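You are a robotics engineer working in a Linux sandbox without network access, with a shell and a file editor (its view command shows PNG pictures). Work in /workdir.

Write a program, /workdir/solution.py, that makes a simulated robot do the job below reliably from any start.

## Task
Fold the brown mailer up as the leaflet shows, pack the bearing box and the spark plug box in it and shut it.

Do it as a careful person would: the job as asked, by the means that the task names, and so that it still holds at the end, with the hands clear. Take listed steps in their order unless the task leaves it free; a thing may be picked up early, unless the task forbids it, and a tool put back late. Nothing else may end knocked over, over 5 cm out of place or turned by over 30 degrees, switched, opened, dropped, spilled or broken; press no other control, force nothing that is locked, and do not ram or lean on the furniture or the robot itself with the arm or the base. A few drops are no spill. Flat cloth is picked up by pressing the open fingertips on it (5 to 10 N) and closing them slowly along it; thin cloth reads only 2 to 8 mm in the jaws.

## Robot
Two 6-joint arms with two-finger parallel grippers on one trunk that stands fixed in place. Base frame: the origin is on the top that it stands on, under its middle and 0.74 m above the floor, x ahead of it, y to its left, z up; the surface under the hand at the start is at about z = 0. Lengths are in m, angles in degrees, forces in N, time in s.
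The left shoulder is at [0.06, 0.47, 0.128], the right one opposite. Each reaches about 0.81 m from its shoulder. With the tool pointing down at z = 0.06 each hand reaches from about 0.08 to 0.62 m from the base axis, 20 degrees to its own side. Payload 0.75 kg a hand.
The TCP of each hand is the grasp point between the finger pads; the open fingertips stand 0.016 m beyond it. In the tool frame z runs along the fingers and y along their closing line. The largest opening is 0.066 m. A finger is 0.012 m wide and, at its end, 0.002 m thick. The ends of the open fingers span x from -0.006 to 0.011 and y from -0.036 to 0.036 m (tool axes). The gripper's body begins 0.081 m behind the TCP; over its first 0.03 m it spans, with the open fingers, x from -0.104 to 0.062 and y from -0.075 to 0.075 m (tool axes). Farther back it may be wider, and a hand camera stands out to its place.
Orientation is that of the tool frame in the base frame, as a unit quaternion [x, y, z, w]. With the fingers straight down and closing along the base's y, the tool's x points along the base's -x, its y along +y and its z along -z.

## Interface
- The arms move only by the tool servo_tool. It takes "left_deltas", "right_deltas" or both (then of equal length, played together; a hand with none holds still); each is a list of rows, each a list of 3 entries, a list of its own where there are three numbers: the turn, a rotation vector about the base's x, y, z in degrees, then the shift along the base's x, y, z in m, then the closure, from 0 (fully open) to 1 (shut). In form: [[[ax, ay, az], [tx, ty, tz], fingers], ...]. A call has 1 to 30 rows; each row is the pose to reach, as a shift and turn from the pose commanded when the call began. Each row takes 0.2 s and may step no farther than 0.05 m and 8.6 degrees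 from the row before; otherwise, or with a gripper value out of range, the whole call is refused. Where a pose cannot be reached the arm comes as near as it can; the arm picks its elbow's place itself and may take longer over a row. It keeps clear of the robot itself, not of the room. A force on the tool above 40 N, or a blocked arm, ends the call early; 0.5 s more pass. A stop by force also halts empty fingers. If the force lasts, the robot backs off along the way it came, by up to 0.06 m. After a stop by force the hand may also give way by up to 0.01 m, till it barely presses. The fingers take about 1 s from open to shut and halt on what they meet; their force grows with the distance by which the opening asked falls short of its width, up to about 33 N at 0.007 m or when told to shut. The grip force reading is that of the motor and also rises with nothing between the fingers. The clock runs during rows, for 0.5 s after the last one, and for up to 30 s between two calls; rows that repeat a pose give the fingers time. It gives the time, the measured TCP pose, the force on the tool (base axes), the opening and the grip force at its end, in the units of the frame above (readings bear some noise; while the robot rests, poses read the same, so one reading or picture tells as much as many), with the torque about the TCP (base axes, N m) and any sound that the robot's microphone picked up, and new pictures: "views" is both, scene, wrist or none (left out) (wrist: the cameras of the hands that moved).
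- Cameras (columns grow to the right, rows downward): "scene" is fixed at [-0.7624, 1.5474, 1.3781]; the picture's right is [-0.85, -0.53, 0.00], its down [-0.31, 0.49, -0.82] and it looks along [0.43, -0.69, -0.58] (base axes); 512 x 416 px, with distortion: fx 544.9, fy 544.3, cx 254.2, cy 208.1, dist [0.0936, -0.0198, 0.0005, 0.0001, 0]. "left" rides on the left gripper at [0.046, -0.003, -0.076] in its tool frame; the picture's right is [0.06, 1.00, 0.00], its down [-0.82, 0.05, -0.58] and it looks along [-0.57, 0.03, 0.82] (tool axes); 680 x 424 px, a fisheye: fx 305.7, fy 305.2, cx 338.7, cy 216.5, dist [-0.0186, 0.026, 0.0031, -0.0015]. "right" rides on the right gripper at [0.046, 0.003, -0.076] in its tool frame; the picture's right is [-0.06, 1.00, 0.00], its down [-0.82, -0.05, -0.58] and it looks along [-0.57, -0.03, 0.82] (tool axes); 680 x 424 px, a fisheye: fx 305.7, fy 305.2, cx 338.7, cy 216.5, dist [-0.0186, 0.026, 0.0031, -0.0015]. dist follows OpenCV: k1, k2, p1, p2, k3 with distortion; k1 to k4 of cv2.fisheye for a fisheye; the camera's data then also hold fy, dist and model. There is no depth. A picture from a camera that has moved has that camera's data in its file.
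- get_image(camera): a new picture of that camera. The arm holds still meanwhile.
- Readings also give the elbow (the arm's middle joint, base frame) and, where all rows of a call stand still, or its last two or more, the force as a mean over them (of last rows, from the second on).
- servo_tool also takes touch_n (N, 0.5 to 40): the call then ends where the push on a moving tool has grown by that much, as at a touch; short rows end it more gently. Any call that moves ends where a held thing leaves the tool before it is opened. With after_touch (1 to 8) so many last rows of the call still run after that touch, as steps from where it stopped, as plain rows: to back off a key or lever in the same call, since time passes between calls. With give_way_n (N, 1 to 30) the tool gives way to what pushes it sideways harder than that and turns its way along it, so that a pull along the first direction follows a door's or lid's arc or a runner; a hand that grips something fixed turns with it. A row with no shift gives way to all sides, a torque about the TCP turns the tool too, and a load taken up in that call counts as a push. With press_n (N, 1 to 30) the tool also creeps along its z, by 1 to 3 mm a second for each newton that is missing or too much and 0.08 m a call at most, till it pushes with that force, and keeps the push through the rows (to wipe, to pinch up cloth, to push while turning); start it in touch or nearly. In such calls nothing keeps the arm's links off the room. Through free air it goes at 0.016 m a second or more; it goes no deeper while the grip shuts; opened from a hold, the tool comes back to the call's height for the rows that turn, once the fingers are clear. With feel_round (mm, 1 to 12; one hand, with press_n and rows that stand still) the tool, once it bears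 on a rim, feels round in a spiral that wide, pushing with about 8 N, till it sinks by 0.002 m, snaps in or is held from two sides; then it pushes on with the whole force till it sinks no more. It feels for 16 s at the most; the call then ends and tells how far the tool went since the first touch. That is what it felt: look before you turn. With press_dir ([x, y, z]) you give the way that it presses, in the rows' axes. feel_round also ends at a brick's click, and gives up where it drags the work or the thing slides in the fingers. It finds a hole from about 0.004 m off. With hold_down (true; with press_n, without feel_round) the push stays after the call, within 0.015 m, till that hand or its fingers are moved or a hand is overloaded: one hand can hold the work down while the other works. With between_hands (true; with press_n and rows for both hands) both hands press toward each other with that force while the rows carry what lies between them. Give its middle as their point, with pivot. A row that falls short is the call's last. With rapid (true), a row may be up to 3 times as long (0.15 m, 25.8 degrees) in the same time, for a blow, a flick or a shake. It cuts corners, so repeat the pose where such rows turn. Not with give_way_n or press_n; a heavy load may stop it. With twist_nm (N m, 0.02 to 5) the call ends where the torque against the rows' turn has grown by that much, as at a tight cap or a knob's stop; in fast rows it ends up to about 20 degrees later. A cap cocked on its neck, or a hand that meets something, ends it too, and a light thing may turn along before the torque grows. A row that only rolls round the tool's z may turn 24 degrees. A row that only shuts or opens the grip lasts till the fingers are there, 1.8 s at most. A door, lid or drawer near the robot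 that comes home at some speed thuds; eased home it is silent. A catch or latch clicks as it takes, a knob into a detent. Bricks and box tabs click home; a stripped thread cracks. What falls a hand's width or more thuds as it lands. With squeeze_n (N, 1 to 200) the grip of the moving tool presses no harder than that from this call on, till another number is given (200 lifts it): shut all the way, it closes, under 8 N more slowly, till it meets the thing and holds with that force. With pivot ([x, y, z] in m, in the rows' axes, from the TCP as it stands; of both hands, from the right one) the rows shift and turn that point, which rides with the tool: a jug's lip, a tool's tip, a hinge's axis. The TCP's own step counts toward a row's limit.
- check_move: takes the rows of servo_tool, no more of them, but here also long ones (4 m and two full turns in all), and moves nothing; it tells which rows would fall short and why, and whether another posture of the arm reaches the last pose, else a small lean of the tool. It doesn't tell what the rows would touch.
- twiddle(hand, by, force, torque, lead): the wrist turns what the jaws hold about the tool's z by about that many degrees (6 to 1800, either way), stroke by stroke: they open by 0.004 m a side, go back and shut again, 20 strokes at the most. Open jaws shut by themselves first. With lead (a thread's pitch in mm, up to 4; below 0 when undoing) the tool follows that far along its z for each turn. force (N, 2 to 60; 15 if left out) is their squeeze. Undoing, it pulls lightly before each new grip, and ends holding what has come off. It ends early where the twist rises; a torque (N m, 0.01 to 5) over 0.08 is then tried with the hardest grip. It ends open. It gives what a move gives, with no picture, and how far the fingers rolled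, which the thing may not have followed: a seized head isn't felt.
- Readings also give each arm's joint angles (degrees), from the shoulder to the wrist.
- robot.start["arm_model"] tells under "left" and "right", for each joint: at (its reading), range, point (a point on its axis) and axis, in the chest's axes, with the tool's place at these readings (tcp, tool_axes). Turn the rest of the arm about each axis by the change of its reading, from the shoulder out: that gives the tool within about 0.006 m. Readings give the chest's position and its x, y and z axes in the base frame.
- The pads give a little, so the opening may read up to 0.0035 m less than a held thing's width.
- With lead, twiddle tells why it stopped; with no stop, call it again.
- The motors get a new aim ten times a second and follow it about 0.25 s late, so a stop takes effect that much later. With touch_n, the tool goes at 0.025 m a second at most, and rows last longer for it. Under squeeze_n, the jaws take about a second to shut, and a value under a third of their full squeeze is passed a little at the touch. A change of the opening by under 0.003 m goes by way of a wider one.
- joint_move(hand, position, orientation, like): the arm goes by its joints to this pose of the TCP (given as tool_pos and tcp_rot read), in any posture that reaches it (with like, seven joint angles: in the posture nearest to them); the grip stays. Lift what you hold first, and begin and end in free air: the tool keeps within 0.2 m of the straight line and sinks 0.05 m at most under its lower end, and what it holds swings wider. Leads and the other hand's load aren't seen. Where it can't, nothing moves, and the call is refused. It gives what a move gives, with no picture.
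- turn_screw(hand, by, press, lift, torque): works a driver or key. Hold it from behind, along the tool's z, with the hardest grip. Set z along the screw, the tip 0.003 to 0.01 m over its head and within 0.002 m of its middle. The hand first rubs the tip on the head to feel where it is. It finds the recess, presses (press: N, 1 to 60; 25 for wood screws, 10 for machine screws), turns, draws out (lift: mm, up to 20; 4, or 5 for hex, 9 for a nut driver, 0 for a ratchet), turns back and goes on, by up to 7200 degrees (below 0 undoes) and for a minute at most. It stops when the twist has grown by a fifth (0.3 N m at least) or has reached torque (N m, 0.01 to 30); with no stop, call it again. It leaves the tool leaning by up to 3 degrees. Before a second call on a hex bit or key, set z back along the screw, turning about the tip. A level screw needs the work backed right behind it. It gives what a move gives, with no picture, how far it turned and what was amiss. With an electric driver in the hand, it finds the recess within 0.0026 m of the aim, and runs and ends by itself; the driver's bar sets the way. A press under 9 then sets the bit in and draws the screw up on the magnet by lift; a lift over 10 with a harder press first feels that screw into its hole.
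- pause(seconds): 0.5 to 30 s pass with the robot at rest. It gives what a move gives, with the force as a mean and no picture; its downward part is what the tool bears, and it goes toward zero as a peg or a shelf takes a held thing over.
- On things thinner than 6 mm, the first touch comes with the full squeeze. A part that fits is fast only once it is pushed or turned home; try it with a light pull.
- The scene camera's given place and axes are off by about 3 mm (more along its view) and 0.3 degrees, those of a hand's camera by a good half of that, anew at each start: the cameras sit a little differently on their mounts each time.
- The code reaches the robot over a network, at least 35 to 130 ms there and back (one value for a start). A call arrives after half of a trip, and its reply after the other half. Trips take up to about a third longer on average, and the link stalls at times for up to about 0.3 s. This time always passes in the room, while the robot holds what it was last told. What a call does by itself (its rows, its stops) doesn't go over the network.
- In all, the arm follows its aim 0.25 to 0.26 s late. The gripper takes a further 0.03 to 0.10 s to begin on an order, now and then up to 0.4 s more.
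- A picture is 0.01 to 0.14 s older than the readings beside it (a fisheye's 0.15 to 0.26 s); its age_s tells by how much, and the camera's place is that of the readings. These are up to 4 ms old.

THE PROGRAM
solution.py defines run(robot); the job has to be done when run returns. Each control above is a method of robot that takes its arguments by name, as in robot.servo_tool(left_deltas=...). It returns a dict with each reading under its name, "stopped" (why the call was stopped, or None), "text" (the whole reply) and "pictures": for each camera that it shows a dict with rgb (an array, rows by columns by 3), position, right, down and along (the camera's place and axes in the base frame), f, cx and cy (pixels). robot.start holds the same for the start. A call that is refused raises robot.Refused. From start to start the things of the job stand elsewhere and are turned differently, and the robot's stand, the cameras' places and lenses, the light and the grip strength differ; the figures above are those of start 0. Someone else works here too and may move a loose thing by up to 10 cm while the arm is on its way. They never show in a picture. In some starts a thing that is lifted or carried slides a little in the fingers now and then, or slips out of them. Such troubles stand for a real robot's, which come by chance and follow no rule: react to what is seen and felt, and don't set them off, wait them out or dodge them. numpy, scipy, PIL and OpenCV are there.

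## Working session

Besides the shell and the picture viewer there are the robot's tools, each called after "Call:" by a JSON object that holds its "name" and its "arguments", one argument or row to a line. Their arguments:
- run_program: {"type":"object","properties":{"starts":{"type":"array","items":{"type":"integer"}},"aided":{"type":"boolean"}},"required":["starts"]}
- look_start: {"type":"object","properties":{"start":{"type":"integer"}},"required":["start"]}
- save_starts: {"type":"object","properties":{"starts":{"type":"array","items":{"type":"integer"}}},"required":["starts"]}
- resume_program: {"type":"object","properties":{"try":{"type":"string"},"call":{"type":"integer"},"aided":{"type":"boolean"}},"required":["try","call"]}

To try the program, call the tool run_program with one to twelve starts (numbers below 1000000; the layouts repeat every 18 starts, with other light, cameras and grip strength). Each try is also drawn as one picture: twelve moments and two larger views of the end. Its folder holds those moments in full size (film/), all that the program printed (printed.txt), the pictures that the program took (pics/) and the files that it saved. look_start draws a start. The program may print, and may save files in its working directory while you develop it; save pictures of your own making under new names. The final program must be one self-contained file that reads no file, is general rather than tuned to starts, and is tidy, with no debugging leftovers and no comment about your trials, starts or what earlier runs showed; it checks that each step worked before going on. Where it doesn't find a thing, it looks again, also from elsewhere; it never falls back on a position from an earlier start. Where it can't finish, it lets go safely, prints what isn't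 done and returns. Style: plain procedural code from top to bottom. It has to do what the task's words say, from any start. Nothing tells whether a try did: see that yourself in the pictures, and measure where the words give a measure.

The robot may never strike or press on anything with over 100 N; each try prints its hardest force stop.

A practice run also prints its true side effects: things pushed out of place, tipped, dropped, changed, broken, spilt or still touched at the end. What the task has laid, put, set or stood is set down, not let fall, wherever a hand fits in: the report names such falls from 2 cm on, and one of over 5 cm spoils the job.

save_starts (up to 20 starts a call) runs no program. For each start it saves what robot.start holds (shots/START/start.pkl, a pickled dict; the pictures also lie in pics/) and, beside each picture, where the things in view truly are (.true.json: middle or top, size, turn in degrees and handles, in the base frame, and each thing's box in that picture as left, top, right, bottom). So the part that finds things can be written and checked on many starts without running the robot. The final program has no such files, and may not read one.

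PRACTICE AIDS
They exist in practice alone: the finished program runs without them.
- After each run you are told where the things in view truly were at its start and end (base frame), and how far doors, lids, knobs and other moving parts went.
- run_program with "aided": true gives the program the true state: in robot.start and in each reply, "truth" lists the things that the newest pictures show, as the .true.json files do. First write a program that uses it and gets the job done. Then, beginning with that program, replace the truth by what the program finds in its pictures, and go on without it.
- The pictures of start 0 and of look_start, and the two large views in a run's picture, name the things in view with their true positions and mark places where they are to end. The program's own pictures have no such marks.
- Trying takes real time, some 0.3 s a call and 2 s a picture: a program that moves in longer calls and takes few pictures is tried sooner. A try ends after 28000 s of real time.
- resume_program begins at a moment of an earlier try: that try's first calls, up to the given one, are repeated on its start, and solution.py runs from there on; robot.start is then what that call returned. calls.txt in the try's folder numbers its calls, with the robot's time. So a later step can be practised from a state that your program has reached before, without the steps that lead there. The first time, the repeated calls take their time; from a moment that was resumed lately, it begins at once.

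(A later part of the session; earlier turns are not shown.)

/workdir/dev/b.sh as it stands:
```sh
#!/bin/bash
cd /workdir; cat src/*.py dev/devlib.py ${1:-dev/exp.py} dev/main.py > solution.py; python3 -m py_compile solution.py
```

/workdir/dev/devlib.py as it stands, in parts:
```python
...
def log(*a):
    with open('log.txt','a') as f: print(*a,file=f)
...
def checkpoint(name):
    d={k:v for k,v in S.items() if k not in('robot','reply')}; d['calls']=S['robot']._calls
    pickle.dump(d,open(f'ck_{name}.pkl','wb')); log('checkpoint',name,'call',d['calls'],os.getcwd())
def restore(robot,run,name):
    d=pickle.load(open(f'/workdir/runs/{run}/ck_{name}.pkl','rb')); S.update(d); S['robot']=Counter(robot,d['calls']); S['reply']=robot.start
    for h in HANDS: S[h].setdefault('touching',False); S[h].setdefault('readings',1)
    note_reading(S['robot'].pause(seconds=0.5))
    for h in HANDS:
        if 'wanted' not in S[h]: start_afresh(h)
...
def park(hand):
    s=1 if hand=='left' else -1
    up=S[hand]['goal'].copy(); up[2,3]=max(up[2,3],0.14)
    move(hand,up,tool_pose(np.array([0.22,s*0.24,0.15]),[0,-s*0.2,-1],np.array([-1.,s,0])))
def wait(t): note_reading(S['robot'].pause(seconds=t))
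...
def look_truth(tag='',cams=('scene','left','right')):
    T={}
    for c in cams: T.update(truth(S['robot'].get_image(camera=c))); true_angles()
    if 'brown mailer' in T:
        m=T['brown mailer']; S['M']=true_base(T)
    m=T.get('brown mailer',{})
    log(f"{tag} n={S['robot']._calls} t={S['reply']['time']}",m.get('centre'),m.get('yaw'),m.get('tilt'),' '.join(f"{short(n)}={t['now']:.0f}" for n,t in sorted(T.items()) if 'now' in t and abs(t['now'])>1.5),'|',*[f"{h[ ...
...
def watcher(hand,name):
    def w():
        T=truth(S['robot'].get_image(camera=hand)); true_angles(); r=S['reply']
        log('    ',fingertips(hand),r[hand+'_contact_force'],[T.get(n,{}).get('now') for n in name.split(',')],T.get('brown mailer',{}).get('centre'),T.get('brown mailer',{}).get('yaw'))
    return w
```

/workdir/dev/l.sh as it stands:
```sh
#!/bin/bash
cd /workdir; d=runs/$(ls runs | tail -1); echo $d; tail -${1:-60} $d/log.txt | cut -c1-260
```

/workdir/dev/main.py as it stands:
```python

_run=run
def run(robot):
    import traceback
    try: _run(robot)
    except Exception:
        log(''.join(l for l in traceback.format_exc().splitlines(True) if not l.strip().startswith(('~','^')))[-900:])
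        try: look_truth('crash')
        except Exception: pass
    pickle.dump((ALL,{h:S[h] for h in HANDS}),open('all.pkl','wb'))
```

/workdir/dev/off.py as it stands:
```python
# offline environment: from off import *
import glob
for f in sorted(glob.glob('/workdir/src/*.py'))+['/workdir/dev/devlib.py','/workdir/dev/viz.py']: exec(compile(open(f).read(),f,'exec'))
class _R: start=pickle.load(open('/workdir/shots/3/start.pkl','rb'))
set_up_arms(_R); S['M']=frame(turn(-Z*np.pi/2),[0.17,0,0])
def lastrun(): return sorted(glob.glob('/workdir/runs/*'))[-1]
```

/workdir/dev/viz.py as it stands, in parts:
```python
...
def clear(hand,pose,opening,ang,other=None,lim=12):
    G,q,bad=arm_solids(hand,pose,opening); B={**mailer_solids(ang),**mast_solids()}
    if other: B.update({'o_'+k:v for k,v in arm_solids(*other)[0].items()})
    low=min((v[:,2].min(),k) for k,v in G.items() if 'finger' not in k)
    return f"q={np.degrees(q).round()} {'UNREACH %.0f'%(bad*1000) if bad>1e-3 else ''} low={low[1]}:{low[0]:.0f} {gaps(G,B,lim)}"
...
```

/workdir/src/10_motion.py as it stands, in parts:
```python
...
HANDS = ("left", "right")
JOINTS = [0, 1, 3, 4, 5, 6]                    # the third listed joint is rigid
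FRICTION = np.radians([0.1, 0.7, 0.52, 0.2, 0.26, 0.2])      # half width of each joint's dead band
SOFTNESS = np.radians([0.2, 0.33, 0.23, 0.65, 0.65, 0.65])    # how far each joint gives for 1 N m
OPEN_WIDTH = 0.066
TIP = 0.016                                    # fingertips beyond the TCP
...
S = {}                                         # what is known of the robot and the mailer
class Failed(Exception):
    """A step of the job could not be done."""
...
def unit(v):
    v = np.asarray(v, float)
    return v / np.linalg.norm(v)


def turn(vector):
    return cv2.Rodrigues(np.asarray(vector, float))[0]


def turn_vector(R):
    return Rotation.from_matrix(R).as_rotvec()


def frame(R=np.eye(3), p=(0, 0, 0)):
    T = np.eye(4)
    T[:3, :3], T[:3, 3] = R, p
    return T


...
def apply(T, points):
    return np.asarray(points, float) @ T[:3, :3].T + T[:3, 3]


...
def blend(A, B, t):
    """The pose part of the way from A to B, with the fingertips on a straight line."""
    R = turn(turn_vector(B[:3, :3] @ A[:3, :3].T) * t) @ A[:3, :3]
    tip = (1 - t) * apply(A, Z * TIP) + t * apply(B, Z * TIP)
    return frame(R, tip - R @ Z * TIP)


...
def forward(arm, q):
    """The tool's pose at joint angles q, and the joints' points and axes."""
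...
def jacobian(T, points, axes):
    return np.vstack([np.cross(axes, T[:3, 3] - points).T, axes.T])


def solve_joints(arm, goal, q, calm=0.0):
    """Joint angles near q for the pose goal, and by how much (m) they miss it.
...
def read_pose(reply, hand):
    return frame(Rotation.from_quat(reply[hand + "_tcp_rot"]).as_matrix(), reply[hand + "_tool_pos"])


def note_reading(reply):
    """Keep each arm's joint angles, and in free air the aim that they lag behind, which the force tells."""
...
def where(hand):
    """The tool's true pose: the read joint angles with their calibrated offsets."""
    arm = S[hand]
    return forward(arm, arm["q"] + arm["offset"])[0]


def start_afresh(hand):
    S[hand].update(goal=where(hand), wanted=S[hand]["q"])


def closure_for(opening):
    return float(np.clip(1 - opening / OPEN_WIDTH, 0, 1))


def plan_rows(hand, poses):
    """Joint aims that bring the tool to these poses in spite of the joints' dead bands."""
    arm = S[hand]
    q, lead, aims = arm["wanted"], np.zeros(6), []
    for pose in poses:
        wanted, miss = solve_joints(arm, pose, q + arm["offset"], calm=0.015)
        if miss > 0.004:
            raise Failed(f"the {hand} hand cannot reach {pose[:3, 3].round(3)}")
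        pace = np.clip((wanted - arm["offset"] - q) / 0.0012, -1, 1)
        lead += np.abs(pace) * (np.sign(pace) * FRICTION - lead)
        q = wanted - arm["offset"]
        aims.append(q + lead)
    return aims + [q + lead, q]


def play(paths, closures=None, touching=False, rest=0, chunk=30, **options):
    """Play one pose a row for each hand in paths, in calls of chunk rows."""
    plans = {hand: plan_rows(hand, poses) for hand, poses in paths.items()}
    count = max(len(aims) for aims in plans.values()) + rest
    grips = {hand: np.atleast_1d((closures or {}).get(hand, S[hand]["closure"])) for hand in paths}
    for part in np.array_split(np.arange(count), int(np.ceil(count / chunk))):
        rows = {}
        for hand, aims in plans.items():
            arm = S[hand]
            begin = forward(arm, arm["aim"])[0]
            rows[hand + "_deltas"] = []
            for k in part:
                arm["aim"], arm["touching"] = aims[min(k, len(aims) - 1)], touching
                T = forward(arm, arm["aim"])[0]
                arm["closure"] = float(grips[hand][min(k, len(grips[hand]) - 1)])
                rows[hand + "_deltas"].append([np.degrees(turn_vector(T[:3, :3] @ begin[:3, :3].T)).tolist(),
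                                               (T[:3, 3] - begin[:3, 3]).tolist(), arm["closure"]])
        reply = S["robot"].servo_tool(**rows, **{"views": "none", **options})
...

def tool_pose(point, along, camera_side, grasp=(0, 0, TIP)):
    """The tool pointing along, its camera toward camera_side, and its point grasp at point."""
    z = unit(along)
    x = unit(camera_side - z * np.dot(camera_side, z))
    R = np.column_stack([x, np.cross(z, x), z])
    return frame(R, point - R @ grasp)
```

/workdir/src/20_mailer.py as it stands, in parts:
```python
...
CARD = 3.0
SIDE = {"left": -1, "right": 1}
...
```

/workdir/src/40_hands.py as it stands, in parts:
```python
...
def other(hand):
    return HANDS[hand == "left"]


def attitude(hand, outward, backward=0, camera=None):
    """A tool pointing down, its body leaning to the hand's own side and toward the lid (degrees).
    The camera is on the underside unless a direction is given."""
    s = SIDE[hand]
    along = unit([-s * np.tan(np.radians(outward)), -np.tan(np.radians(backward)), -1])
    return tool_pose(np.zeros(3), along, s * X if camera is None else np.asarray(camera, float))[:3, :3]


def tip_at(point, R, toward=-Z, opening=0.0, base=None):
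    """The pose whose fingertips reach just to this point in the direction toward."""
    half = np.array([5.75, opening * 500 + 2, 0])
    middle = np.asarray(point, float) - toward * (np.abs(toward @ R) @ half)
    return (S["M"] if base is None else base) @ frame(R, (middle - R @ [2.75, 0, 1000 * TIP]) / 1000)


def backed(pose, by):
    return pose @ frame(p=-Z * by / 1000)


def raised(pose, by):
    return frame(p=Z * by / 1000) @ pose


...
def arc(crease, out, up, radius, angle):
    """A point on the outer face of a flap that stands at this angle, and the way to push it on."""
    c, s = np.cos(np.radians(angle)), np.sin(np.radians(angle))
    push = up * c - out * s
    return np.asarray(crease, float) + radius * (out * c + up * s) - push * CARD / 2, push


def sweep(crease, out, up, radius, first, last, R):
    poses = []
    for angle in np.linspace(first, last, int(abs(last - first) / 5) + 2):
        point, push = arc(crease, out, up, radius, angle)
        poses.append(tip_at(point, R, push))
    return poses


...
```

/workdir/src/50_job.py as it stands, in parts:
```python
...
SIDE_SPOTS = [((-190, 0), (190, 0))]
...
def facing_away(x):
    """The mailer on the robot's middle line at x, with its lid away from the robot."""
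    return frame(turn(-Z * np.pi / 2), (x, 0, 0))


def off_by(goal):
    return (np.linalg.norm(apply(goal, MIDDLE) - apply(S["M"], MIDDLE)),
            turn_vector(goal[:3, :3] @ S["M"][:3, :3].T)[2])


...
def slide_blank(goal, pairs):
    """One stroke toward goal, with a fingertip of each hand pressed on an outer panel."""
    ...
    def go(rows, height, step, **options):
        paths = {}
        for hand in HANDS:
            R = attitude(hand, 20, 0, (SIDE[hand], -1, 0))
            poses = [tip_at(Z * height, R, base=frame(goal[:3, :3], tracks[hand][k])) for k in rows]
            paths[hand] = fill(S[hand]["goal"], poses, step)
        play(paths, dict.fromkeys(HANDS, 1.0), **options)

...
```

Call:
{"name": "resume_program", "arguments": {
  "try": "runs/023_start7",
  "call": 78,
  "aided": true
}}

```text
start 7: the program ran to its end; ended at 241 s after 68 calls; force stops 0; side effects: mailer is still touched; mailer back is still touched; picture: runs/029_start7/film.png
truly, at the start (base frame, m): brown mailer middle [0.175, 0.055, 0.002], turned 107.0 degrees; bearing box middle [0.296, 0.347, 0.009], turned -43.0 degrees; brown mailer inside top [0.171, 0.053, 0.003], turned 107.0 degrees; spark plug box middle [0.167, -0.367, 0.011], turned 121.0 degrees; brown mailer left front ear middle [0.291, -0.03, 0.002], turned to -0.0 degrees (shut 90.0, open 0.0); brown mailer left wall top middle [0.222, -0.098, 0.002], turned to 0.0 degrees (shut 90.0, open 0.0); brown mailer left inner wall middle [0.232, -0.131, 0.002], turned to 0.0 degrees (shut 90.0, open 0.0); brown mailer left outer wall middle [0.211, -0.065, 0.002], turned to -0.0 degrees (shut 90.0, open 0.0); brown mailer right front ear middle [0.224, 0.19, 0.002], turned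 to -0.0 degrees (shut 90.0, open 0.0); brown mailer front wall middle [0.259, 0.08, 0.002], turned to 0.0 degrees (shut 90.0, open 0.0); brown mailer left back ear middle [0.126, -0.081, 0.002], turned to 0.0 degrees (shut 90.0, open 0.0); brown mailer right wall top middle [0.128, 0.207, 0.002], turned to 0.0 degrees (shut 90.0, open 0.0); brown mailer right outer wall middle [0.138, 0.174, 0.002], turned to -0.0 degrees (shut 90.0, open 0.0); brown mailer right inner wall middle [0.118, 0.24, 0.002], turned to 0.0 degrees (shut 90.0, open 0.0); brown mailer back wall middle [0.09, 0.029, 0.002], turned to -0.0 degrees (shut 90.0, open 0.0); brown mailer left lid wing middle [0.038, -0.097, 0.002], turned to 0.0 degrees (shut 90.0, open 0.0)
truly, at the end (base frame, m): brown mailer middle [0.159, -0.017, 0.002], turned -89.0 degrees; bearing box middle [0.296, 0.347, 0.009], turned -43.0 degrees; brown mailer inside top [0.163, -0.017, 0.003], turned -89.0 degrees; spark plug box middle [0.167, -0.367, 0.011], turned 121.0 degrees; brown mailer back wall middle [0.248, -0.016, 0.002], turned to 0.1 degrees (shut 90.0, open 0.0); brown mailer left back ear middle [0.244, 0.099, 0.002], turned to 0.3 degrees (shut 90.0, open 0.0); brown mailer lid middle [0.334, -0.015, 0.002], turned to -0.0 degrees (shut 90.0, open 0.0); brown mailer left lid wing middle [0.332, 0.091, 0.002], turned to 0.5 degrees (shut 90.0, open 0.0); brown mailer left outer wall middle [0.157, 0.108, 0.002], turned to 0.0 degrees (shut 90.0, open 0.0); brown mailer left wall top middle [0.157, 0.142, 0.002], turned to -0.1 degrees (shut 90.0, open 0.0); brown mailer right back ear middle [0.248, -0.131, 0.002], turned to 0.3 degrees (shut 90.0, open 0.0); brown mailer right inner wall middle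 [0.162, -0.205, 0.022], turned to 35.3 degrees (shut 90.0, open 0.0); brown mailer right lid wing middle [0.336, -0.119, 0.009], turned to 18.7 degrees (shut 90.0, open 0.0); brown mailer front wall middle [0.072, -0.019, 0.002], turned to 0.2 degrees (shut 90.0, open 0.0); brown mailer left inner wall middle [0.156, 0.177, 0.002], turned to 0.1 degrees (shut 90.0, open 0.0); brown mailer tuck flap middle [0.417, -0.013, 0.002], turned to 0.3 degrees (shut 90.0, open 0.0)
truly, parts that move: brown mailer left front ear turns from 90 (shut) to 0 (open) degrees: -0 at the start, -0 to 0.1 on the way, 0.1 at the end; brown mailer left wall top turns from 90 (shut) to 0 (open) degrees: 0 at the start, -0.1 to 0 on the way, -0.1 at the end; brown mailer left inner wall turns from 90 (shut) to 0 (open) degrees: 0 at the start, 0 to 0.1 on the way, 0.1 at the end; brown mailer left outer wall turns from 90 (shut) to 0 (open) degrees: -0 at the start, -0 to -0 on the way, 0 at the end; brown mailer right front ear turns from 90 (shut) to 0 (open) degrees: -0 at the start, -0 to 0.3 on the way, 0.3 at the end; brown mailer front wall turns from 90 (shut) to 0 (open) degrees: 0 at the start, 0 to 0.2 on the way, 0.2 at the end; brown mailer left back ear turns from 90 (shut) to 0 (open) degrees: 0 at the start, 0 to 0.3 on the way, 0.3 at the end; brown mailer right wall top turns from 90 (shut) to 0 (open) degrees: 0 at the start, -1 to 12.5 on the way, -1 at the end
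```

```bash
cd /workdir && dev/l.sh
```

```text
runs/029_start7
start n=82 t=143.9 [0.152, 0.003, 0.002] -91.0 0  | l:[-2.7  1.4  0.1] r:[ 0.3 -0.8 -1.4]
held n=89 t=153.0 [0.155, -0.004, 0.002] -92.0 0  | l:[ 6.  -8.3  0. ] r:[ 0.9 -0.4 -0.4]
     [120.  176.9   6.5] [-6.0, -17.3, 1.8] [2.9] [0.156, -0.005, 0.002] -91.0
     [119.8 177.8   7.8] [-6.6, -17.4, -1.7] [4.7] [0.157, -0.006, 0.002] -91.0
     [118.8 179.2  12. ] [-3.1, -16.4, -3.8] [9.5] [0.157, -0.007, 0.002] -91.0
     [114.3 181.   25.1] [0.5, -15.6, 2.2] [23.8] [0.158, -0.008, 0.002] -90.0
     [103.5 181.8  41.9] [-1.2, -12.9, 2.3] [45.0] [0.158, -0.008, 0.002] -90.0
  free n=107 t=179.2 [0.158, -0.008, 0.002] -90.0 0 rlw=19 | l:[ 8.1 -7.9 -0.2] r:[-1.3  3.6  0.6]
held n=116 t=191.3 [0.157, -0.014, 0.002] -89.0 0 rlw=19 | l:[  4.6 -10.8   0. ] r:[-1.2  2.9  1.5]
     [208.7   0.3  13.6] [-1.7, -18.3, -1.2] [2.3, 0.8, 0.4] [0.157, -0.015, 0.002] -89.0
     [207.5   0.   19.1] [7.5, -15.0, 3.4] [-0.0, 5.2, 6.0] [0.157, -0.015, 0.002] -89.0
     [201.6   0.1  37.5] [-1.4, -16.1, 3.4] [-0.1, 12.5, 16.1] [0.157, -0.015, 0.002] -89.0
     [177.3   0.1  63.8] [-0.3, -10.9, 6.0] [-0.0, 12.2, 51.0] [0.157, -0.015, 0.002] -89.0
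     [158.4   0.2  79.8] [-3.6, -9.1, 0.1] [8.3, 11.8, 61.4] [0.158, -0.015, 0.002] -89.0
     [139.1   0.2  89.7] [-2.9, -8.4, -2.5] [16.4, 11.5, 69.7] [0.158, -0.015, 0.002] -89.0
  free n=136 t=226.7 [0.158, -0.015, 0.002] -89.0 0 riw=36 | l:[  4.8 -12.   -0.2] r:[0.6 0.2 3.7]
held n=146 t=241.1 [0.159, -0.017, 0.002] -89.0 0 riw=35 rlw=19 | l:[  5.7 -10.4   0. ] r:[-0.2 -1.   2.4]
checkpoint b call 146 /workdir/runs/029_start7
```

```bash
cd /workdir/dev && cat > t9.py <<'E'
from off import *
S['M']=frame(turn(-Z*np.pi/2),[0.152,0,0])
def C(hand,pose):
    arm=S[hand]; q,_=solve_joints(arm,pose,arm['q']); T,p,a=forward(arm,q); J=jacobian(T@frame(p=Z*TIP),p,a)[:3]
    return J@np.diag(SOFTNESS)@J.T*1000
np.set_printoptions(precision=2)
for ln in (0,15,30,45):
  for uv in ((-40,177),(-40,0),(0,25),(-130,40)):
    c=C('left',tip_at((*uv,3),attitude('left',ln),opening=0.05)); print(ln,uv,c@Z, np.linalg.eigvalsh(c))
E
python3 t9.py
```

```text
0 (-40, 177) [ 0.39 -0.62  1.81] [0.6  1.36 2.25]
0 (-40, 0) [ 0.15 -0.68  1.39] [0.57 1.07 1.99]
0 (0, 25) [ 0.17 -0.7   1.66] [0.6  1.26 2.15]
0 (-130, 40) [ 0.23 -0.6   1.  ] [0.47 0.8  1.79]
15 (-40, 177) [ 0.49 -0.76  1.9 ] [0.5  1.22 2.48]
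15 (-40, 0) [ 0.21 -0.87  1.5 ] [0.43 0.89 2.26]
15 (0, 25) [ 0.24 -0.89  1.77] [0.47 1.08 2.43]
15 (-130, 40) [ 0.34 -0.75  1.09] [0.34 0.65 2.01]
30 (-40, 177) [ 0.6  -0.74  1.94] [0.37 1.19 2.56]
30 (-40, 0) [ 0.34 -0.93  1.6 ] [0.29 0.82 2.38]
30 (0, 25) [ 0.37 -0.96  1.88] [0.33 0.97 2.59]
30 (-130, 40) [ 0.43 -0.68  1.11] [0.21 0.77 1.94]
45 (-40, 177) [ 0.48 -0.67  1.92] [0.26 1.39 2.37]
45 (-40, 0) [ 0.08 -0.92  1.66] [0.22 1.   2.26]
45 (0, 25) [ 0.14 -0.88  1.87] [0.22 1.28 2.35]
45 (-130, 40) [ 0.25 -0.75  1.2 ] [0.18 0.89 1.82]
```

```bash
cd /workdir/dev && cat > t9.py <<'E'
from off import *
A,arms=pickle.load(open(lastrun()+'/all.pkl','rb')); S.update(arms); h=sys.argv[1]
def est(o,h):
    arm=S[h]; q=np.radians(o[h+'_joint angles'])[JOINTS]; q=(q+solve_joints(arm,read_pose(o,h),q)[0])/2
    _,points,axes=forward(arm,q); t=np.cross(axes,points[4]-points)@o[h+'_contact_force']; t[3:]=axes[3:]@o[h+'_wrist_torque']
    return forward(arm,q-SOFTNESS*t)[0],forward(arm,q)[0],np.degrees(SOFTNESS*t)
acc=None
for c,k,kw,o in A:
    if k!='servo_tool' or h+'_deltas' not in kw: continue
    T,Q,d=est(o,h)
    acc=T[:3,3].copy() if acc is None else acc+kw[h+'_deltas'][-1][1]
    print(c,kw.get('press_n',' '),len(kw[h+'_deltas']),'cmd',np.array(kw[h+'_deltas'][-1][1])*1000,'pos',Q[:3,3]*1000,'pos-acc',(Q[:3,3]-acc)*1000,o[h+'_contact_force'])
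E
python3 t9.py left
```

```text
83   11 cmd [ 108.8 -157.3  -70.1] pos [329.7  92.   93.9] pos-acc [-0.6 -0.5  3.3] [-1.8, 0.3, 2.3]
84   8 cmd [ -2.3 -43.4 -70.3] pos [327.2  50.3  22.3] pos-acc [-0.7  1.3  1.9] [0.5, 0.3, 0.5]
85   4 cmd [-0.1 -3.4 -4.1] pos [327.9  46.   18.7] pos-acc [0.  0.4 2.5] [3.4, -2.8, 1.1]
86 25 10 cmd [ 0.1 -0.2  0.8] pos [331.9  37.1  18.6] pos-acc [ 3.9 -8.4  1.5] [-4.7, 9.9, 29.9]
108   4 cmd [ 0.3  0.3 27. ] pos [331.   41.7  18.1] pos-acc [  2.8  -4.2 -25.9] [4.2, -5.2, 5.5]
109   7 cmd [ 1.4 47.  90.3] pos [327.3  93.5  94. ] pos-acc [ -2.3   0.7 -40.3] [0.0, -0.8, -5.3]
110   9 cmd [-171.    -9.1   -8.2] pos [159.3  85.1  91.6] pos-acc [  0.7   1.5 -34.4] [1.6, -1.0, -2.6]
111   8 cmd [ -2.5 -43.5 -72.4] pos [156.4  42.5  20.9] pos-acc [  0.3   2.4 -32.7] [1.6, -0.8, 2.2]
112   4 cmd [-0.2 -3.7 -3.8] pos [156.4  37.5  18.2] pos-acc [  0.5   1.1 -31.7] [-0.2, 0.3, 1.8]
113 25 10 cmd [-0.2 -0.2  0.9] pos [158.2  25.9  18. ] pos-acc [  2.4 -10.3 -32.8] [-1.3, 14.1, 32.5]
138   4 cmd [ 0.5  0.3 27. ] pos [157.3  33.6  17.9] pos-acc [  1.1  -2.8 -60. ] [0.7, -5.5, 5.5]
139   7 cmd [ 2.5 45.8 90.1] pos [159.2  83.7  98.1] pos-acc [  0.5   1.3 -69.8] [-1.3, 0.7, -4.7]
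140   6 cmd [76.7 -5.2 -9. ] pos [234.3  77.5  91.7] pos-acc [ -1.1   0.4 -67.2] [-5.4, 7.9, -3.2]
141   8 cmd [ -1.  -42.8 -72.1] pos [234.6  35.3  20.3] pos-acc [  0.2   1.  -66.5] [0.8, -1.7, 1.6]
142   4 cmd [ 0.  -3.4 -3.6] pos [235.4  31.7  18.2] pos-acc [  1.    0.8 -65. ] [-0.2, 2.8, 2.7]
143 25 10 cmd [-0.  -0.1  1.2] pos [238.4  20.6  18.6] pos-acc [  4.1 -10.2 -65.8] [-4.0, 12.1, 33.0]
```

```bash
cd /workdir/dev && cat > t10.py <<'E'
from off import *
np.set_printoptions(precision=2)
A,arms=pickle.load(open(lastrun()+'/all.pkl','rb')); S.update(arms); h='left'; arm=S[h]
O={c:(kw,o) for c,k,kw,o in A}
def Q(o): q=np.radians(o[h+'_joint angles'])[JOINTS]; return (q+solve_joints(arm,read_pose(o,h),q)[0])/2
for pre,c,creep in ((85,86,34.5),(112,113,34.5)):
    q0=Q(O[pre][1]); T=forward(arm,q0)[0]; T[2,3]-=(creep+2)/1000
    aim=solve_joints(arm,T,q0)[0]; o=O[c][1]; q=Q(o); T,p,a=forward(arm,q); J=jacobian(T,p,a)
    tq=J.T@np.r_[o[h+'_contact_force'],o[h+'_wrist_torque']]
    t2=np.cross(a,p[4]-p)@o[h+'_contact_force']; t2[3:]=a[3:]@o[h+'_wrist_torque']
    Jt=jacobian(T@frame(p=Z*TIP),p,a)[:3]; t3=Jt.T@o[h+'_contact_force']
    print('dq',np.degrees(q-aim),'\n tq',tq,'\n t2',t2,'\n t3',t3,o[h+'_wrist_torque'],'\n ratio',np.degrees(q-aim)/tq)
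E
python3 t10.py
```

```text
dq [ 0.02 -3.9  -0.32  0.9   0.67  0.17] 
 tq [ -0.2  -13.12  -4.94   1.06   1.5    0.09] 
 t2 [ -1.18 -13.45  -5.26   0.08   1.07   0.09] 
 t3 [ -0.62 -14.03  -5.84   1.06   0.47  -0.  ] [0.37, 0.9, -0.46] 
 ratio [-0.08  0.3   0.06  0.85  0.44  2.02]
dq [-0.04 -4.31 -0.84 -0.6   1.31  1.69] 
 tq [ -0.32 -12.6   -4.26   0.46   0.48   0.06] 
 t2 [ -0.96 -12.29  -3.95   0.18   1.     0.06] 
 t3 [ -0.8  -13.3   -4.96   0.3   -0.56  -0.  ] [0.39, 0.89, -0.49] 
 ratio [ 0.14  0.34  0.2  -1.32  2.73 29.26]
```

```bash
cd /workdir && python3 - <<'E'
s=open('src/10_motion.py').read()
i=s.index('def start_afresh'); j=s.index('def tool_pose')
s=s[:i]+'''def start_afresh(hand):
    S[hand].update(goal=where(hand), force=np.zeros(3), wanted=S[hand]["q"], sprung=np.zeros(6))


def closure_for(opening):
    return float(np.clip(1 - opening / OPEN_WIDTH, 0, 1))


def plan_rows(hand, path):
    """Joint aims that bring the fingertips along a path of (pose, force that they exert).
    The aims lead by the joints' dead bands and by as much as the joints give under the force."""
    arm = S[hand]
    q, sprung, lead, aims = arm["wanted"], arm["sprung"], np.zeros(6), []
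    for pose, force in path:
        before = q + sprung
        true_q, short = solve_joints(arm, pose, q + arm["offset"], calm=0.015)
        if short > 0.004:
            raise Failed(f"the {hand} hand cannot reach {pose[:3, 3].round(3)}")
        _, points, axes = forward(arm, true_q)
        q, sprung = true_q - arm["offset"], SOFTNESS * (np.cross(axes, apply(pose, Z * TIP) - points) @ force)
        pace = np.clip((q + sprung - before) / 0.0012, -1, 1)
        lead += np.abs(pace) * (np.sign(pace) * FRICTION - lead)
        aims.append(q + sprung + lead)
    return aims + [aims[-1], q + sprung], dict(goal=pose, force=force, wanted=q, sprung=sprung)


def play(paths, opening=None, touching=False, rest=0, **options):
    """Play the path of each hand in paths, one row for each of its points."""
    plans = {hand: plan_rows(hand, path) for hand, path in paths.items()}
    count = max(len(aims) for aims, _ in plans.values()) + rest
    for part in np.array_split(np.arange(count), int(np.ceil(count / 30))):
        rows = {}
        for hand, (aims, _) in plans.items():
            arm = S[hand]
            if opening is not None:
                arm["closure"] = closure_for(opening)
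            begin = forward(arm, arm["aim"])[0]
            ends = [forward(arm, aims[min(k, len(aims) - 1)])[0] for k in part]
            rows[hand + "_deltas"] = [[np.degrees(turn_vector(T[:3, :3] @ begin[:3, :3].T)).tolist(),
                                       (T[:3, 3] - begin[:3, 3]).tolist(), arm["closure"]] for T in ends]
            arm["aim"] = aims[min(part[-1], len(aims) - 1)]
            arm["touching"] = touching or paths[hand][min(part[-1], len(paths[hand]) - 1)][1].any()
        reply = S["robot"].servo_tool(**rows, **{"views": "none", **options})
        note_reading(reply)
        short = [f"{key}: {reply[key]}" for key in reply if "out of reach" in key]
        if reply["stopped"] or short:
            for hand in paths:
                S[hand].update(aim=S[hand]["q"], readings=0)
                start_afresh(hand)
            raise Failed(reply["stopped"] or short[0])
    for hand, (_, end) in plans.items():
        S[hand].update(end)


def fill(hand, stops, step):
    """A path through stops, each a pose or (pose, force), spaced by about step (m) or a matching turn."""
    start, begin, path = S[hand]["goal"], S[hand]["force"], []
    for stop in stops:
        pose, force = stop if isinstance(stop, tuple) else (stop, np.zeros(3))
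        shift = np.linalg.norm(apply(pose, Z * TIP) - apply(start, Z * TIP))
        angle = np.degrees(np.linalg.norm(turn_vector(pose[:3, :3] @ start[:3, :3].T)))
        count = int(max(shift / step, angle / min(6.0, 2 + 300 * step), np.linalg.norm(force - begin) / 3) + 0.999) or 1
        path += [(blend(start, pose, t), begin * (1 - t) + force * t) for t in np.arange(1, count + 1) / count]
        start, begin = pose, force
    return path


def move(hand, *stops, step=0.025, **options):
    play({hand: fill(hand, stops, step)}, **options)


def miss(hand):
    """Where the fingertips are, from where they should be."""
    return apply(where(hand), Z * TIP) - apply(S[hand]["goal"], Z * TIP)


def settle(hand, within=0.0012):
    for _ in range(3):
        if np.linalg.norm(miss(hand)) < within:
            break
        S[hand]["wanted"] = S[hand]["q"]
        move(hand, S[hand]["goal"])


'''+s[j:]
open('src/10_motion.py','w').write(s)
s=open('src/40_hands.py').read()
i=s.index('def sweep')
s=s[:i]+'''def pushing(pose, force):
    """A stop at which the fingertips exert this force (N, mailer axes)."""
    return pose, S["M"][:3, :3] @ force


def finger_at(point, R, side, opening):
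    """The pose that has the end of the finger on this side at the point."""
    end = [2.75, np.sign(side @ R[:, 1]) * (opening * 500 + 1), 1000 * TIP]
    return S["M"] @ frame(R, (np.asarray(point, float) - R @ end) / 1000)


def sweep(crease, out, up, radius, first, last, R, force=0):
    stops = []
    for angle in np.linspace(first, last, int(abs(last - first) / 5) + 2):
        point, push = arc(crease, out, up, radius, angle)
        stops.append(pushing(tip_at(point, R, push), push * force))
    return stops


def hold_down(hand, u, v, R, force=20, opening=0.064):
    pose = tip_at((u, v, CARD), R, opening=opening)
    move(hand, backed(pose, 90), opening=opening)
    move(hand, backed(pose, 8), step=0.015)
    move(hand, pose, pushing(pose, -Z * force), step=0.003)


def let_go(hand, by=90):
    pose = S[hand]["goal"]
    move(hand, pose, raised(pose, 8), step=0.004)
    move(hand, backed(raised(pose, 8), by), step=0.02)


def step_away(hand, way, by=40):
    move(hand, frame(p=S["M"][:3, :3] @ unit(way) * by / 1000) @ S[hand]["goal"], step=0.008)


def lift_edge(hand, edge, out, radius, R, angle, force=12, watch=None):
    """Push a finger's pad against a flat flap's cut edge and bend the flap up by friction."""
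    crease = np.array([*edge, 0.0]) - out * radius

    def at(reach, height, force):
        return pushing(finger_at(crease + reach * out + Z * height, R, out, 0.03), force)

    beside = at(radius + 9, 0, -Z * 3)
    move(hand, backed(beside[0], 50), opening=0.03)
    move(hand, raised(beside[0], 8), step=0.012)
    move(hand, beside, at(radius + 1, 0, -Z * 3 - out * 2), at(radius + 1, 0, -Z * 2 - out * force), step=0.002)
    stops = []
    for a in np.radians(np.linspace(0, angle, 11)):
        along, across = out * np.cos(a) + Z * np.sin(a), Z * np.cos(a) - out * np.sin(a)
        stops.append(at((radius + 1) * np.cos(a), radius * np.sin(a), force * (0.25 * across * min(1, a / 0.2) - along)))
    if watch:
        watch()
        for k in range(0,11,2): move(hand, *stops[max(k-1,0):k+1], step=0.002); watch()
    else:
        move(hand, *stops, step=0.002)
'''
open('src/40_hands.py','w').write(s)
s=open('src/50_job.py').read()
i=s.index('    def go(')
s=s[:i]+'''    def go(rows, height, step, force=0):
        paths = {}
        for hand in HANDS:
            R = attitude(hand, 20, 0, (SIDE[hand], -1, 0))
            poses = [tip_at(Z * height, R, base=frame(goal[:3, :3], tracks[hand][k])) for k in rows]
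            paths[hand] = fill(hand, [(pose, -Z * force) for pose in poses], step)
        play(paths, opening=0)

    go([0], 60, 0.025)
    go([0], 11, 0.012)
    go([0], CARD, 0.003, 6)
    go(range(count), CARD, 0.02, 6)
    go([count - 1], 15, 0.004)
    go([count - 1], 60, 0.02)
'''
open('src/50_job.py','w').write(s)
s=open('dev/devlib.py').read()
s=s.replace("S[h].setdefault('readings',1)","S[h].setdefault('readings',1); S[h].setdefault('force',np.zeros(3)); S[h].setdefault('sprung',np.zeros(6))")
open('dev/devlib.py','w').write(s)
E
cat > dev/exp.py <<'E'
def run(robot):
    restore(robot,'023_start7','a'); look_truth('start')
    hold_down('left',-40,180,attitude('left',30),20); look_truth('held'); log(S['reply']['left_contact_force'])
    R=attitude('right',20,0,-Y)
    lift_edge('right',(136.5,180),X,54,R,30,12,watcher('right','right lid wing'))
    step_away('right',X+Z*0.3,40); look_truth('  free')
    let_go('left'); hold_down('left',0,15,attitude('left',35),20); look_truth('held'); checkpoint('b')
    R=attitude('right',45,0,-Y); op=0.03; W=watcher('right','right lid wing,lid,back wall')
    def at(t,u,r=127,f=0,dz=0):
        c,s=np.cos(np.radians(t)),np.sin(np.radians(t)); return pushing(finger_at((u,56.5+r*c,dz+r*s),R,X,op),f*np.array([0,-s,c]))
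    move('right',at(0,160,dz=30)); move('right',at(0,146,dz=6),at(0,146,f=-3),step=0.004); move('right',at(0,130,f=-3),step=0.002); W()
    for t0,t1 in ((0,10),(10,20),(20,40),(40,60),(60,75)):
        move('right',*[at(t,129,f=3) for t in range(t0+5,t1+1,5)],step=0.006); W()
    look_truth('up'); wait(5)
    move('right',*[at(t,129) for t in range(70,20,-5)],at(20,170),step=0.012); look_truth('rel'); checkpoint('c')
E
dev/b.sh
```

```text
(no output)
```

Call:
{"name": "resume_program", "arguments": {
  "try": "runs/023_start7",
  "call": 78,
  "aided": true
}}

```text
start 7: the program ran to its end; ended at 214 s after 60 calls; force stops 0; side effects: mailer is still touched; picture: runs/030_start7/film.png
truly, at the start (base frame, m): brown mailer middle [0.175, 0.055, 0.002], turned 107.0 degrees; bearing box middle [0.296, 0.347, 0.009], turned -43.0 degrees; brown mailer inside top [0.171, 0.053, 0.003], turned 107.0 degrees; spark plug box middle [0.167, -0.367, 0.011], turned 121.0 degrees; brown mailer left front ear middle [0.291, -0.03, 0.002], turned to -0.0 degrees (shut 90.0, open 0.0); brown mailer left wall top middle [0.222, -0.098, 0.002], turned to 0.0 degrees (shut 90.0, open 0.0); brown mailer left inner wall middle [0.232, -0.131, 0.002], turned to 0.0 degrees (shut 90.0, open 0.0); brown mailer left outer wall middle [0.211, -0.065, 0.002], turned to -0.0 degrees (shut 90.0, open 0.0); brown mailer right front ear middle [0.224, 0.19, 0.002], turned to -0.0 degrees (shut 90.0, open 0.0); brown mailer front wall middle [0.259, 0.08, 0.002], turned to 0.0 degrees (shut 90.0, open 0.0); brown mailer left back ear middle [0.126, -0.081, 0.002], turned to 0.0 degrees (shut 90.0, open 0.0); brown mailer right wall top middle [0.128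, 0.207, 0.002], turned to 0.0 degrees (shut 90.0, open 0.0); brown mailer right outer wall middle [0.138, 0.174, 0.002], turned to -0.0 degrees (shut 90.0, open 0.0); brown mailer right inner wall middle [0.118, 0.24, 0.002], turned to 0.0 degrees (shut 90.0, open 0.0); brown mailer back wall middle [0.09, 0.029, 0.002], turned to -0.0 degrees (shut 90.0, open 0.0); brown mailer left lid wing middle [0.038, -0.097, 0.002], turned to 0.0 degrees (shut 90.0, open 0.0)
truly, at the end (base frame, m): brown mailer middle [0.152, 0.004, 0.002], turned -91.0 degrees; bearing box middle [0.296, 0.347, 0.009], turned -43.0 degrees; brown mailer inside top [0.156, 0.004, 0.003], turned -91.0 degrees; spark plug box middle [0.167, -0.367, 0.011], turned 121.0 degrees; brown mailer back wall middle [0.24, 0.002, 0.002], turned to 0.6 degrees (shut 90.0, open 0.0); brown mailer right lid wing middle [0.324, -0.105, 0.006], turned to 10.7 degrees (shut 90.0, open 0.0); brown mailer front wall middle [0.064, 0.006, 0.002], turned to 0.0 degrees (shut 90.0, open 0.0); brown mailer right back ear middle [0.235, -0.113, 0.002], turned to 0.2 degrees (shut 90.0, open 0.0); brown mailer left outer wall middle [0.155, 0.129, 0.002], turned to 0.0 degrees (shut 90.0, open 0.0); brown mailer right outer wall middle [0.149, -0.121, 0.002], turned to 0.0 degrees (shut 90.0, open 0.0); brown mailer left back ear middle [0.241, 0.117, 0.002], turned to 0.2 degrees (shut 90.0, open 0.0); brown mailer left front ear middle [0.068, 0.121, 0.002], turned to 0.0 degrees (shut 90.0, open 0.0); brown mailer right front ear middle [0.062, -0.109, 0.002], turned to 0.2 degrees (shut 90.0, open 0.0); brown mailer left wall top middle [0.155, 0.164, 0.002], turned to -0.1 degrees (shut 90.0, open 0.0);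 brown mailer lid middle [0.326, 0.0, 0.002], turned to -1.0 degrees (shut 90.0, open 0.0); brown mailer right wall top middle [0.148, -0.156, 0.002], turned to -0.1 degrees (shut 90.0, open 0.0)
truly, parts that move: brown mailer left front ear turns from 90 (shut) to 0 (open) degrees: -0 at the start, -0 to -0 on the way, 0 at the end; brown mailer left wall top turns from 90 (shut) to 0 (open) degrees: 0 at the start, -0.1 to 0 on the way, -0.1 at the end; brown mailer left inner wall turns from 90 (shut) to 0 (open) degrees: 0 at the start, 0 to 0.1 on the way, 0.1 at the end; brown mailer left outer wall turns from 90 (shut) to 0 (open) degrees: -0 at the start, -0 to -0 on the way, 0 at the end; brown mailer right front ear turns from 90 (shut) to 0 (open) degrees: -0 at the start, -0 to 0.3 on the way, 0.2 at the end; brown mailer front wall turns from 90 (shut) to 0 (open) degrees: 0 at the start, 0 to 0 on the way, 0 at the end; brown mailer left back ear turns from 90 (shut) to 0 (open) degrees: 0 at the start, 0 to 0.3 on the way, 0.2 at the end; brown mailer right wall top turns from 90 (shut) to 0 (open) degrees: 0 at the start, -0.1 to 0 on the way, -0.1 at the end
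```

```bash
cd /workdir && dev/l.sh
```

```text
runs/030_start7
start n=82 t=143.9 [0.152, 0.003, 0.002] -91.0 0  | l:[-2.7  1.4  0.1] r:[ 0.3 -0.8 -1.4]
held n=88 t=152.0 [0.152, 0.003, 0.002] -92.0 0  | l:[ 0.5  1.1 -1.1] r:[ 0.8 -0.4 -0.4]
[3.8, -2.0, 24.4]
     [120.3 181.6   6.6] [1.0, -6.7, 4.1] [1.0] [0.152, 0.003, 0.002] -92.0
     [120.4 182.9   6.8] [-4.0, -12.6, -0.6] [1.2] [0.152, 0.003, 0.002] -92.0
     [119.8 183.1   8.5] [3.6, -6.2, -1.0] [2.5] [0.152, 0.003, 0.002] -92.0
     [119.4 182.9  11.8] [0.9, -7.3, -4.4] [6.0] [0.152, 0.003, 0.002] -92.0
     [118.7 183.   15.2] [0.1, -8.8, -3.0] [9.7] [0.152, 0.003, 0.002] -92.0
     [117.8 183.1  18.2] [5.8, -4.3, -3.1] [13.1] [0.152, 0.003, 0.002] -92.0
     [117.  183.2  22. ] [10.5, -0.7, 0.6] [17.2] [0.152, 0.003, 0.002] -92.0
  free n=108 t=172.7 [0.152, 0.003, 0.002] -92.0 0 rlw=2 | l:[ 0.6  1.6 -0.7] r:[-2.5 -1.2 -7.3]
held n=116 t=185.2 [0.152, 0.003, 0.002] -91.0 0 rlw=2 | l:[ 0.2  2.  -1. ] r:[-2.3 -0.6 -5.9]
checkpoint b call 116 /workdir/runs/030_start7
     [122.4 185.8  10.1] [-1.1, -8.3, 5.3] [6.2, -0.0, 0.2] [0.152, 0.004, 0.002] -91.0
     [116.9 183.1  31. ] [8.5, 5.3, -4.0] [17.6, 1.9, 5.5] [0.152, 0.004, 0.002] -91.0
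     [116.6 174.6  50.6] [3.1, 0.5, -4.4] [19.5, 6.5, 12.2] [0.152, 0.004, 0.002] -91.0
     [116.6 152.   91.2] [2.0, -0.3, -3.5] [10.7, -1.0, 0.7] [0.152, 0.004, 0.002] -91.0
     [116.2 118.6 119.7] [0.5, 2.4, -2.4] [10.7, -1.0, 0.7] [0.152, 0.004, 0.002] -91.0
     [116.2  86.9 131.6] [1.5, -0.4, -3.5] [10.7, -1.0, 0.7] [0.152, 0.004, 0.002] -91.0
up n=133 t=204.2 [0.152, 0.004, 0.002] -91.0 0 rlw=11 | l:[ 0.3  2.8 -1.5] r:[-2.4  1.5 -2.4]
rel n=138 t=213.9 [0.152, 0.004, 0.002] -91.0 0 rlw=11 | l:[ 0.3  2.8 -1.4] r:[-0.3  1.9 -2.3]
checkpoint c call 138 /workdir/runs/030_start7
```

```bash
cd /workdir/dev && cat >> viz.py <<'E'
def seed(hand,pose):
    "follow from the parked pose so that the posture is the natural one"
    arm=S[hand]; s=1 if hand=='left' else -1
    a=tool_pose(np.array([0.22,s*0.24,0.15]),[0,-s*0.2,-1],np.array([-1.,s,0])); q=arm.setdefault('q_start',arm['q'])
    q,_=solve_joints(arm,a,q)
    for t in np.linspace(0,1,12): q,_=solve_joints(arm,blend(a,pose,t),q)
    arm['q']=q
def chk(hand,pose,op,ang,other=None,lim=12,tag=''):
    pose=pose[0] if isinstance(pose,tuple) else pose
    seed(hand,pose)
    if other: seed(other[0],other[1])
    print(tag,clear(hand,pose,op,ang,other,lim))
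E
cat > t9.py <<'E'
from off import *
S['M']=facing_away(0.215); ang={'back wall':40,'right lid wing':15}
for u in (60,):
 for out,back in ((0,-20),(20,-20),(20,-30),(35,-30),(35,-40)):
  for cam in (X,-X):
    R=attitude('right',out,back,cam); chk('right',finger_at((u,-128,0),R,-Y,0.03),0.03,ang,lim=40,tag=f'{u} {out} {back} {cam}')
E
python3 t9.py
```

```text
60 0 -20 [1. 0. 0.] q=[ 94.  23. 103. -24.  58.  18.]  low=root+1:41 {'base': 'finger-1:38', 'front wall': 'finger+1:7', 'right front ear': 'finger+1:19', 'right outer wall': 'finger-1:37', 'mastfoot': 'rail:-16', 'mast': 'wrist:-7'}
60 0 -20 [-1. -0. -0.] q=[ 94.  22. 104. -24.  58. 174.] UNREACH 10 low=root-1:38 {'base': 'finger+1:34', 'front wall': 'finger-1:4', 'right front ear': 'finger-1:13', 'right outer wall': 'finger+1:34', 'mastfoot': 'cam:-8', 'mast': 'cam:4'}
60 20 -20 [1. 0. 0.] q=[ 95.  13. 120. -39.  34.  31.]  low=root+1:31 {'base': 'finger-1:36', 'front wall': 'finger-1:6', 'right front ear': 'finger+1:16', 'right outer wall': 'finger-1:35', 'mastfoot': 'finger+1:12', 'mast': 'bracket:4'}
60 20 -20 [-1. -0. -0.] q=[ 95.  13. 122. -39.  33. 174.] UNREACH 17 low=root-1:32 {'base': 'finger+1:34', 'front wall': 'finger-1:2', 'right front ear': 'finger-1:7', 'right outer wall': 'finger+1:36', 'mastfoot': 'cam:7', 'mast': 'cam:25'}
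60 20 -30 [1. 0. 0.] q=[100.  16. 119. -50.  43.  43.]  low=root+1:25 {'base': 'finger-1:39', 'front wall': 'finger+1:6', 'right front ear': 'finger+1:17', 'mastfoot': 'motor:8', 'mast': 'bracket:-23'}
60 20 -30 [-1. -0. -0.] q=[100.  16. 120. -51.  42. 174.] UNREACH 22 low=root-1:24 {'base': 'finger+1:38', 'front wall': 'finger-1:-0', 'right front ear': 'finger-1:5', 'mastfoot': 'cam:0', 'mast': 'cam:14'}
60 35 -30 [1. 0. 0.] q=[100.  13. 130. -79.  31.  70.]  low=root+1:16 {'base': 'finger-1:37', 'front wall': 'finger+1:6', 'right front ear': 'finger+1:14', 'right outer wall': 'finger-1:39', 'mastfoot': 'root+1:16', 'mast': 'bracket:-4'}
60 35 -30 [-1. -0. -0.] q=[100.  12. 131. -81.  31. 174.] UNREACH 34 low=root-1:13 {'front wall': 'finger-1:-2', 'right front ear': 'finger-1:1', 'right outer wall': 'root-1:37', 'mastfoot': 'rail:15', 'mast': 'rail:18'}
60 35 -40 [1. 0. 0.] q=[105.  17. 127. -77.  43.  68.]  low=root+1:11 {'base': 'finger-1:38', 'front wall': 'finger+1:5', 'right front ear': 'finger+1:16', 'mastfoot': 'bracket:7', 'mast': 'bracket:-16'}
60 35 -40 [-1. -0. -0.] q=[105.  16. 128. -78.  43. 174.] UNREACH 33 low=root-1:10 {'front wall': 'finger-1:-1', 'right front ear': 'finger-1:4', 'mastfoot': 'rail:6', 'mast': 'rail:11'}
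```

```bash
cd /workdir && python3 - <<'E'
s=open('src/40_hands.py').read()
s=s.replace("force * (0.25 * across * min(1, a / 0.2) - along)","force * (0.45 * across * min(1, a / 0.25) - along)")
open('src/40_hands.py','w').write(s)
E
cat > dev/exp.py <<'E'
def run(robot):
    restore(robot,'023_start7','a'); look_truth('start')
    hold_down('left',-40,185,attitude('left',30),20); look_truth('held')
    R=attitude('right',20,0,-Y)
    lift_edge('right',(136.5,185),X,54,R,32,12); watcher('right','right lid wing')()
    step_away('right',X+Z*0.3,40); look_truth('  free',('scene','right'))
    let_go('left'); hold_down('left',0,10,attitude('left',35),20); look_truth('held'); checkpoint('b')
    op=0.03; W=watcher('right','right lid wing,lid,back wall')
    def at(t,u,r=135,f=0,dz=0,fu=0):
        R=attitude('right',min(45+t*0.8,65),0,-Y)
        c,s=np.cos(np.radians(t)),np.sin(np.radians(t)); return pushing(finger_at((u,56.5+r*c,dz+r*s),R,X,op),f*np.array([0,-s,c])-X*fu)
    move('right',at(0,160,dz=30)); move('right',at(0,146,dz=6),at(0,146,f=-2),step=0.004); move('right',at(0,126,f=-1,fu=2),step=0.002); W()
    for t0,t1 in ((0,10),(10,20),(20,40),(40,60),(60,80)):
        move('right',*[at(t,max(124-t*0.5,112),f=3.5,fu=1.5) for t in range(t0+5,t1+1,5)],step=0.006); W()
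    look_truth('up'); wait(5)
    move('right',*[at(t,112) for t in range(75,25,-5)],at(25,170),step=0.012); look_truth('rel'); 
    let_go('left'); park('left'); park('right'); look_truth('parked')
    for k in range(2):
        goal=facing_away(0.215); goal[1,3]=-0.04
        d,a=off_by(goal)
        if d<0.005 and abs(a)<0.03: break
        slide_blank(goal,SIDE_SPOTS); look_truth('slid')
    checkpoint('c')
E
dev/b.sh
```

```text
(no output)
```

Call:
{"name": "resume_program", "arguments": {
  "try": "runs/023_start7",
  "call": 78,
  "aided": true
}}

```text
start 7: the program ran to its end; ended at 188 s after 32 calls; force stops 1, the hardest at 40 N; side effects: none; picture: runs/031_start7/film.png
truly, at the start (base frame, m): brown mailer middle [0.175, 0.055, 0.002], turned 107.0 degrees; bearing box middle [0.296, 0.347, 0.009], turned -43.0 degrees; brown mailer inside top [0.171, 0.053, 0.003], turned 107.0 degrees; spark plug box middle [0.167, -0.367, 0.011], turned 121.0 degrees; brown mailer left front ear middle [0.291, -0.03, 0.002], turned to -0.0 degrees (shut 90.0, open 0.0); brown mailer left wall top middle [0.222, -0.098, 0.002], turned to 0.0 degrees (shut 90.0, open 0.0); brown mailer left inner wall middle [0.232, -0.131, 0.002], turned to 0.0 degrees (shut 90.0, open 0.0); brown mailer left outer wall middle [0.211, -0.065, 0.002], turned to -0.0 degrees (shut 90.0, open 0.0); brown mailer right front ear middle [0.224, 0.19, 0.002], turned to -0.0 degrees (shut 90.0, open 0.0); brown mailer front wall middle [0.259, 0.08, 0.002], turned to 0.0 degrees (shut 90.0, open 0.0); brown mailer left back ear middle [0.126, -0.081, 0.002], turned to 0.0 degrees (shut 90.0, open 0.0); brown mailer right wall top middle [0.128,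 0.207, 0.002], turned to 0.0 degrees (shut 90.0, open 0.0); brown mailer right outer wall middle [0.138, 0.174, 0.002], turned to -0.0 degrees (shut 90.0, open 0.0); brown mailer right inner wall middle [0.118, 0.24, 0.002], turned to 0.0 degrees (shut 90.0, open 0.0); brown mailer back wall middle [0.09, 0.029, 0.002], turned to -0.0 degrees (shut 90.0, open 0.0); brown mailer left lid wing middle [0.038, -0.097, 0.002], turned to 0.0 degrees (shut 90.0, open 0.0)
truly, at the end (base frame, m): brown mailer middle [0.152, 0.002, 0.002], turned -89.0 degrees; bearing box middle [0.296, 0.347, 0.009], turned -43.0 degrees; brown mailer inside top [0.156, 0.002, 0.003], turned -89.0 degrees; spark plug box middle [0.167, -0.367, 0.011], turned 121.0 degrees; brown mailer right lid wing middle [0.328, -0.101, 0.002], turned to 0.0 degrees (shut 90.0, open 0.0); brown mailer back wall middle [0.24, 0.003, 0.002], turned to 0.0 degrees (shut 90.0, open 0.0); brown mailer front wall middle [0.064, 0.001, 0.002], turned to 0.2 degrees (shut 90.0, open 0.0); brown mailer right back ear middle [0.24, -0.112, 0.002], turned to 0.2 degrees (shut 90.0, open 0.0); brown mailer left outer wall middle [0.151, 0.127, 0.002], turned to 0.4 degrees (shut 90.0, open 0.0); brown mailer right outer wall middle [0.153, -0.123, 0.002], turned to 0.1 degrees (shut 90.0, open 0.0); brown mailer left back ear middle [0.238, 0.118, 0.002], turned to 0.3 degrees (shut 90.0, open 0.0); brown mailer lid middle [0.327, 0.004, 0.002], turned to -0.1 degrees (shut 90.0, open 0.0); brown mailer left front ear middle [0.064, 0.116, 0.002], turned to 0.2 degrees (shut 90.0, open 0.0); brown mailer tuck flap middle [0.409, 0.005, 0.002], turned to 0.3 degrees (shut 90.0, open 0.0); brown mailer right front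 ear middle [0.067, -0.114, 0.002], turned to 0.2 degrees (shut 90.0, open 0.0); brown mailer left wall top middle [0.15, 0.162, 0.002], turned to -0.1 degrees (shut 90.0, open 0.0)
truly, parts that move: brown mailer left front ear turns from 90 (shut) to 0 (open) degrees: -0 at the start, -0 to 0.2 on the way, 0.2 at the end; brown mailer left wall top turns from 90 (shut) to 0 (open) degrees: 0 at the start, -0.1 to 0 on the way, -0.1 at the end; brown mailer left inner wall turns from 90 (shut) to 0 (open) degrees: 0 at the start, 0 to 0.1 on the way, 0.1 at the end; brown mailer left outer wall turns from 90 (shut) to 0 (open) degrees: -0 at the start, -0 to 0.4 on the way, 0.4 at the end; brown mailer right front ear turns from 90 (shut) to 0 (open) degrees: -0 at the start, -0 to 0.3 on the way, 0.2 at the end; brown mailer front wall turns from 90 (shut) to 0 (open) degrees: 0 at the start, 0 to 0.2 on the way, 0.2 at the end; brown mailer left back ear turns from 90 (shut) to 0 (open) degrees: 0 at the start, 0 to 0.3 on the way, 0.3 at the end; brown mailer right wall top turns from 90 (shut) to 0 (open) degrees: 0 at the start, -0.1 to 0 on the way, -0.1 at the end
```

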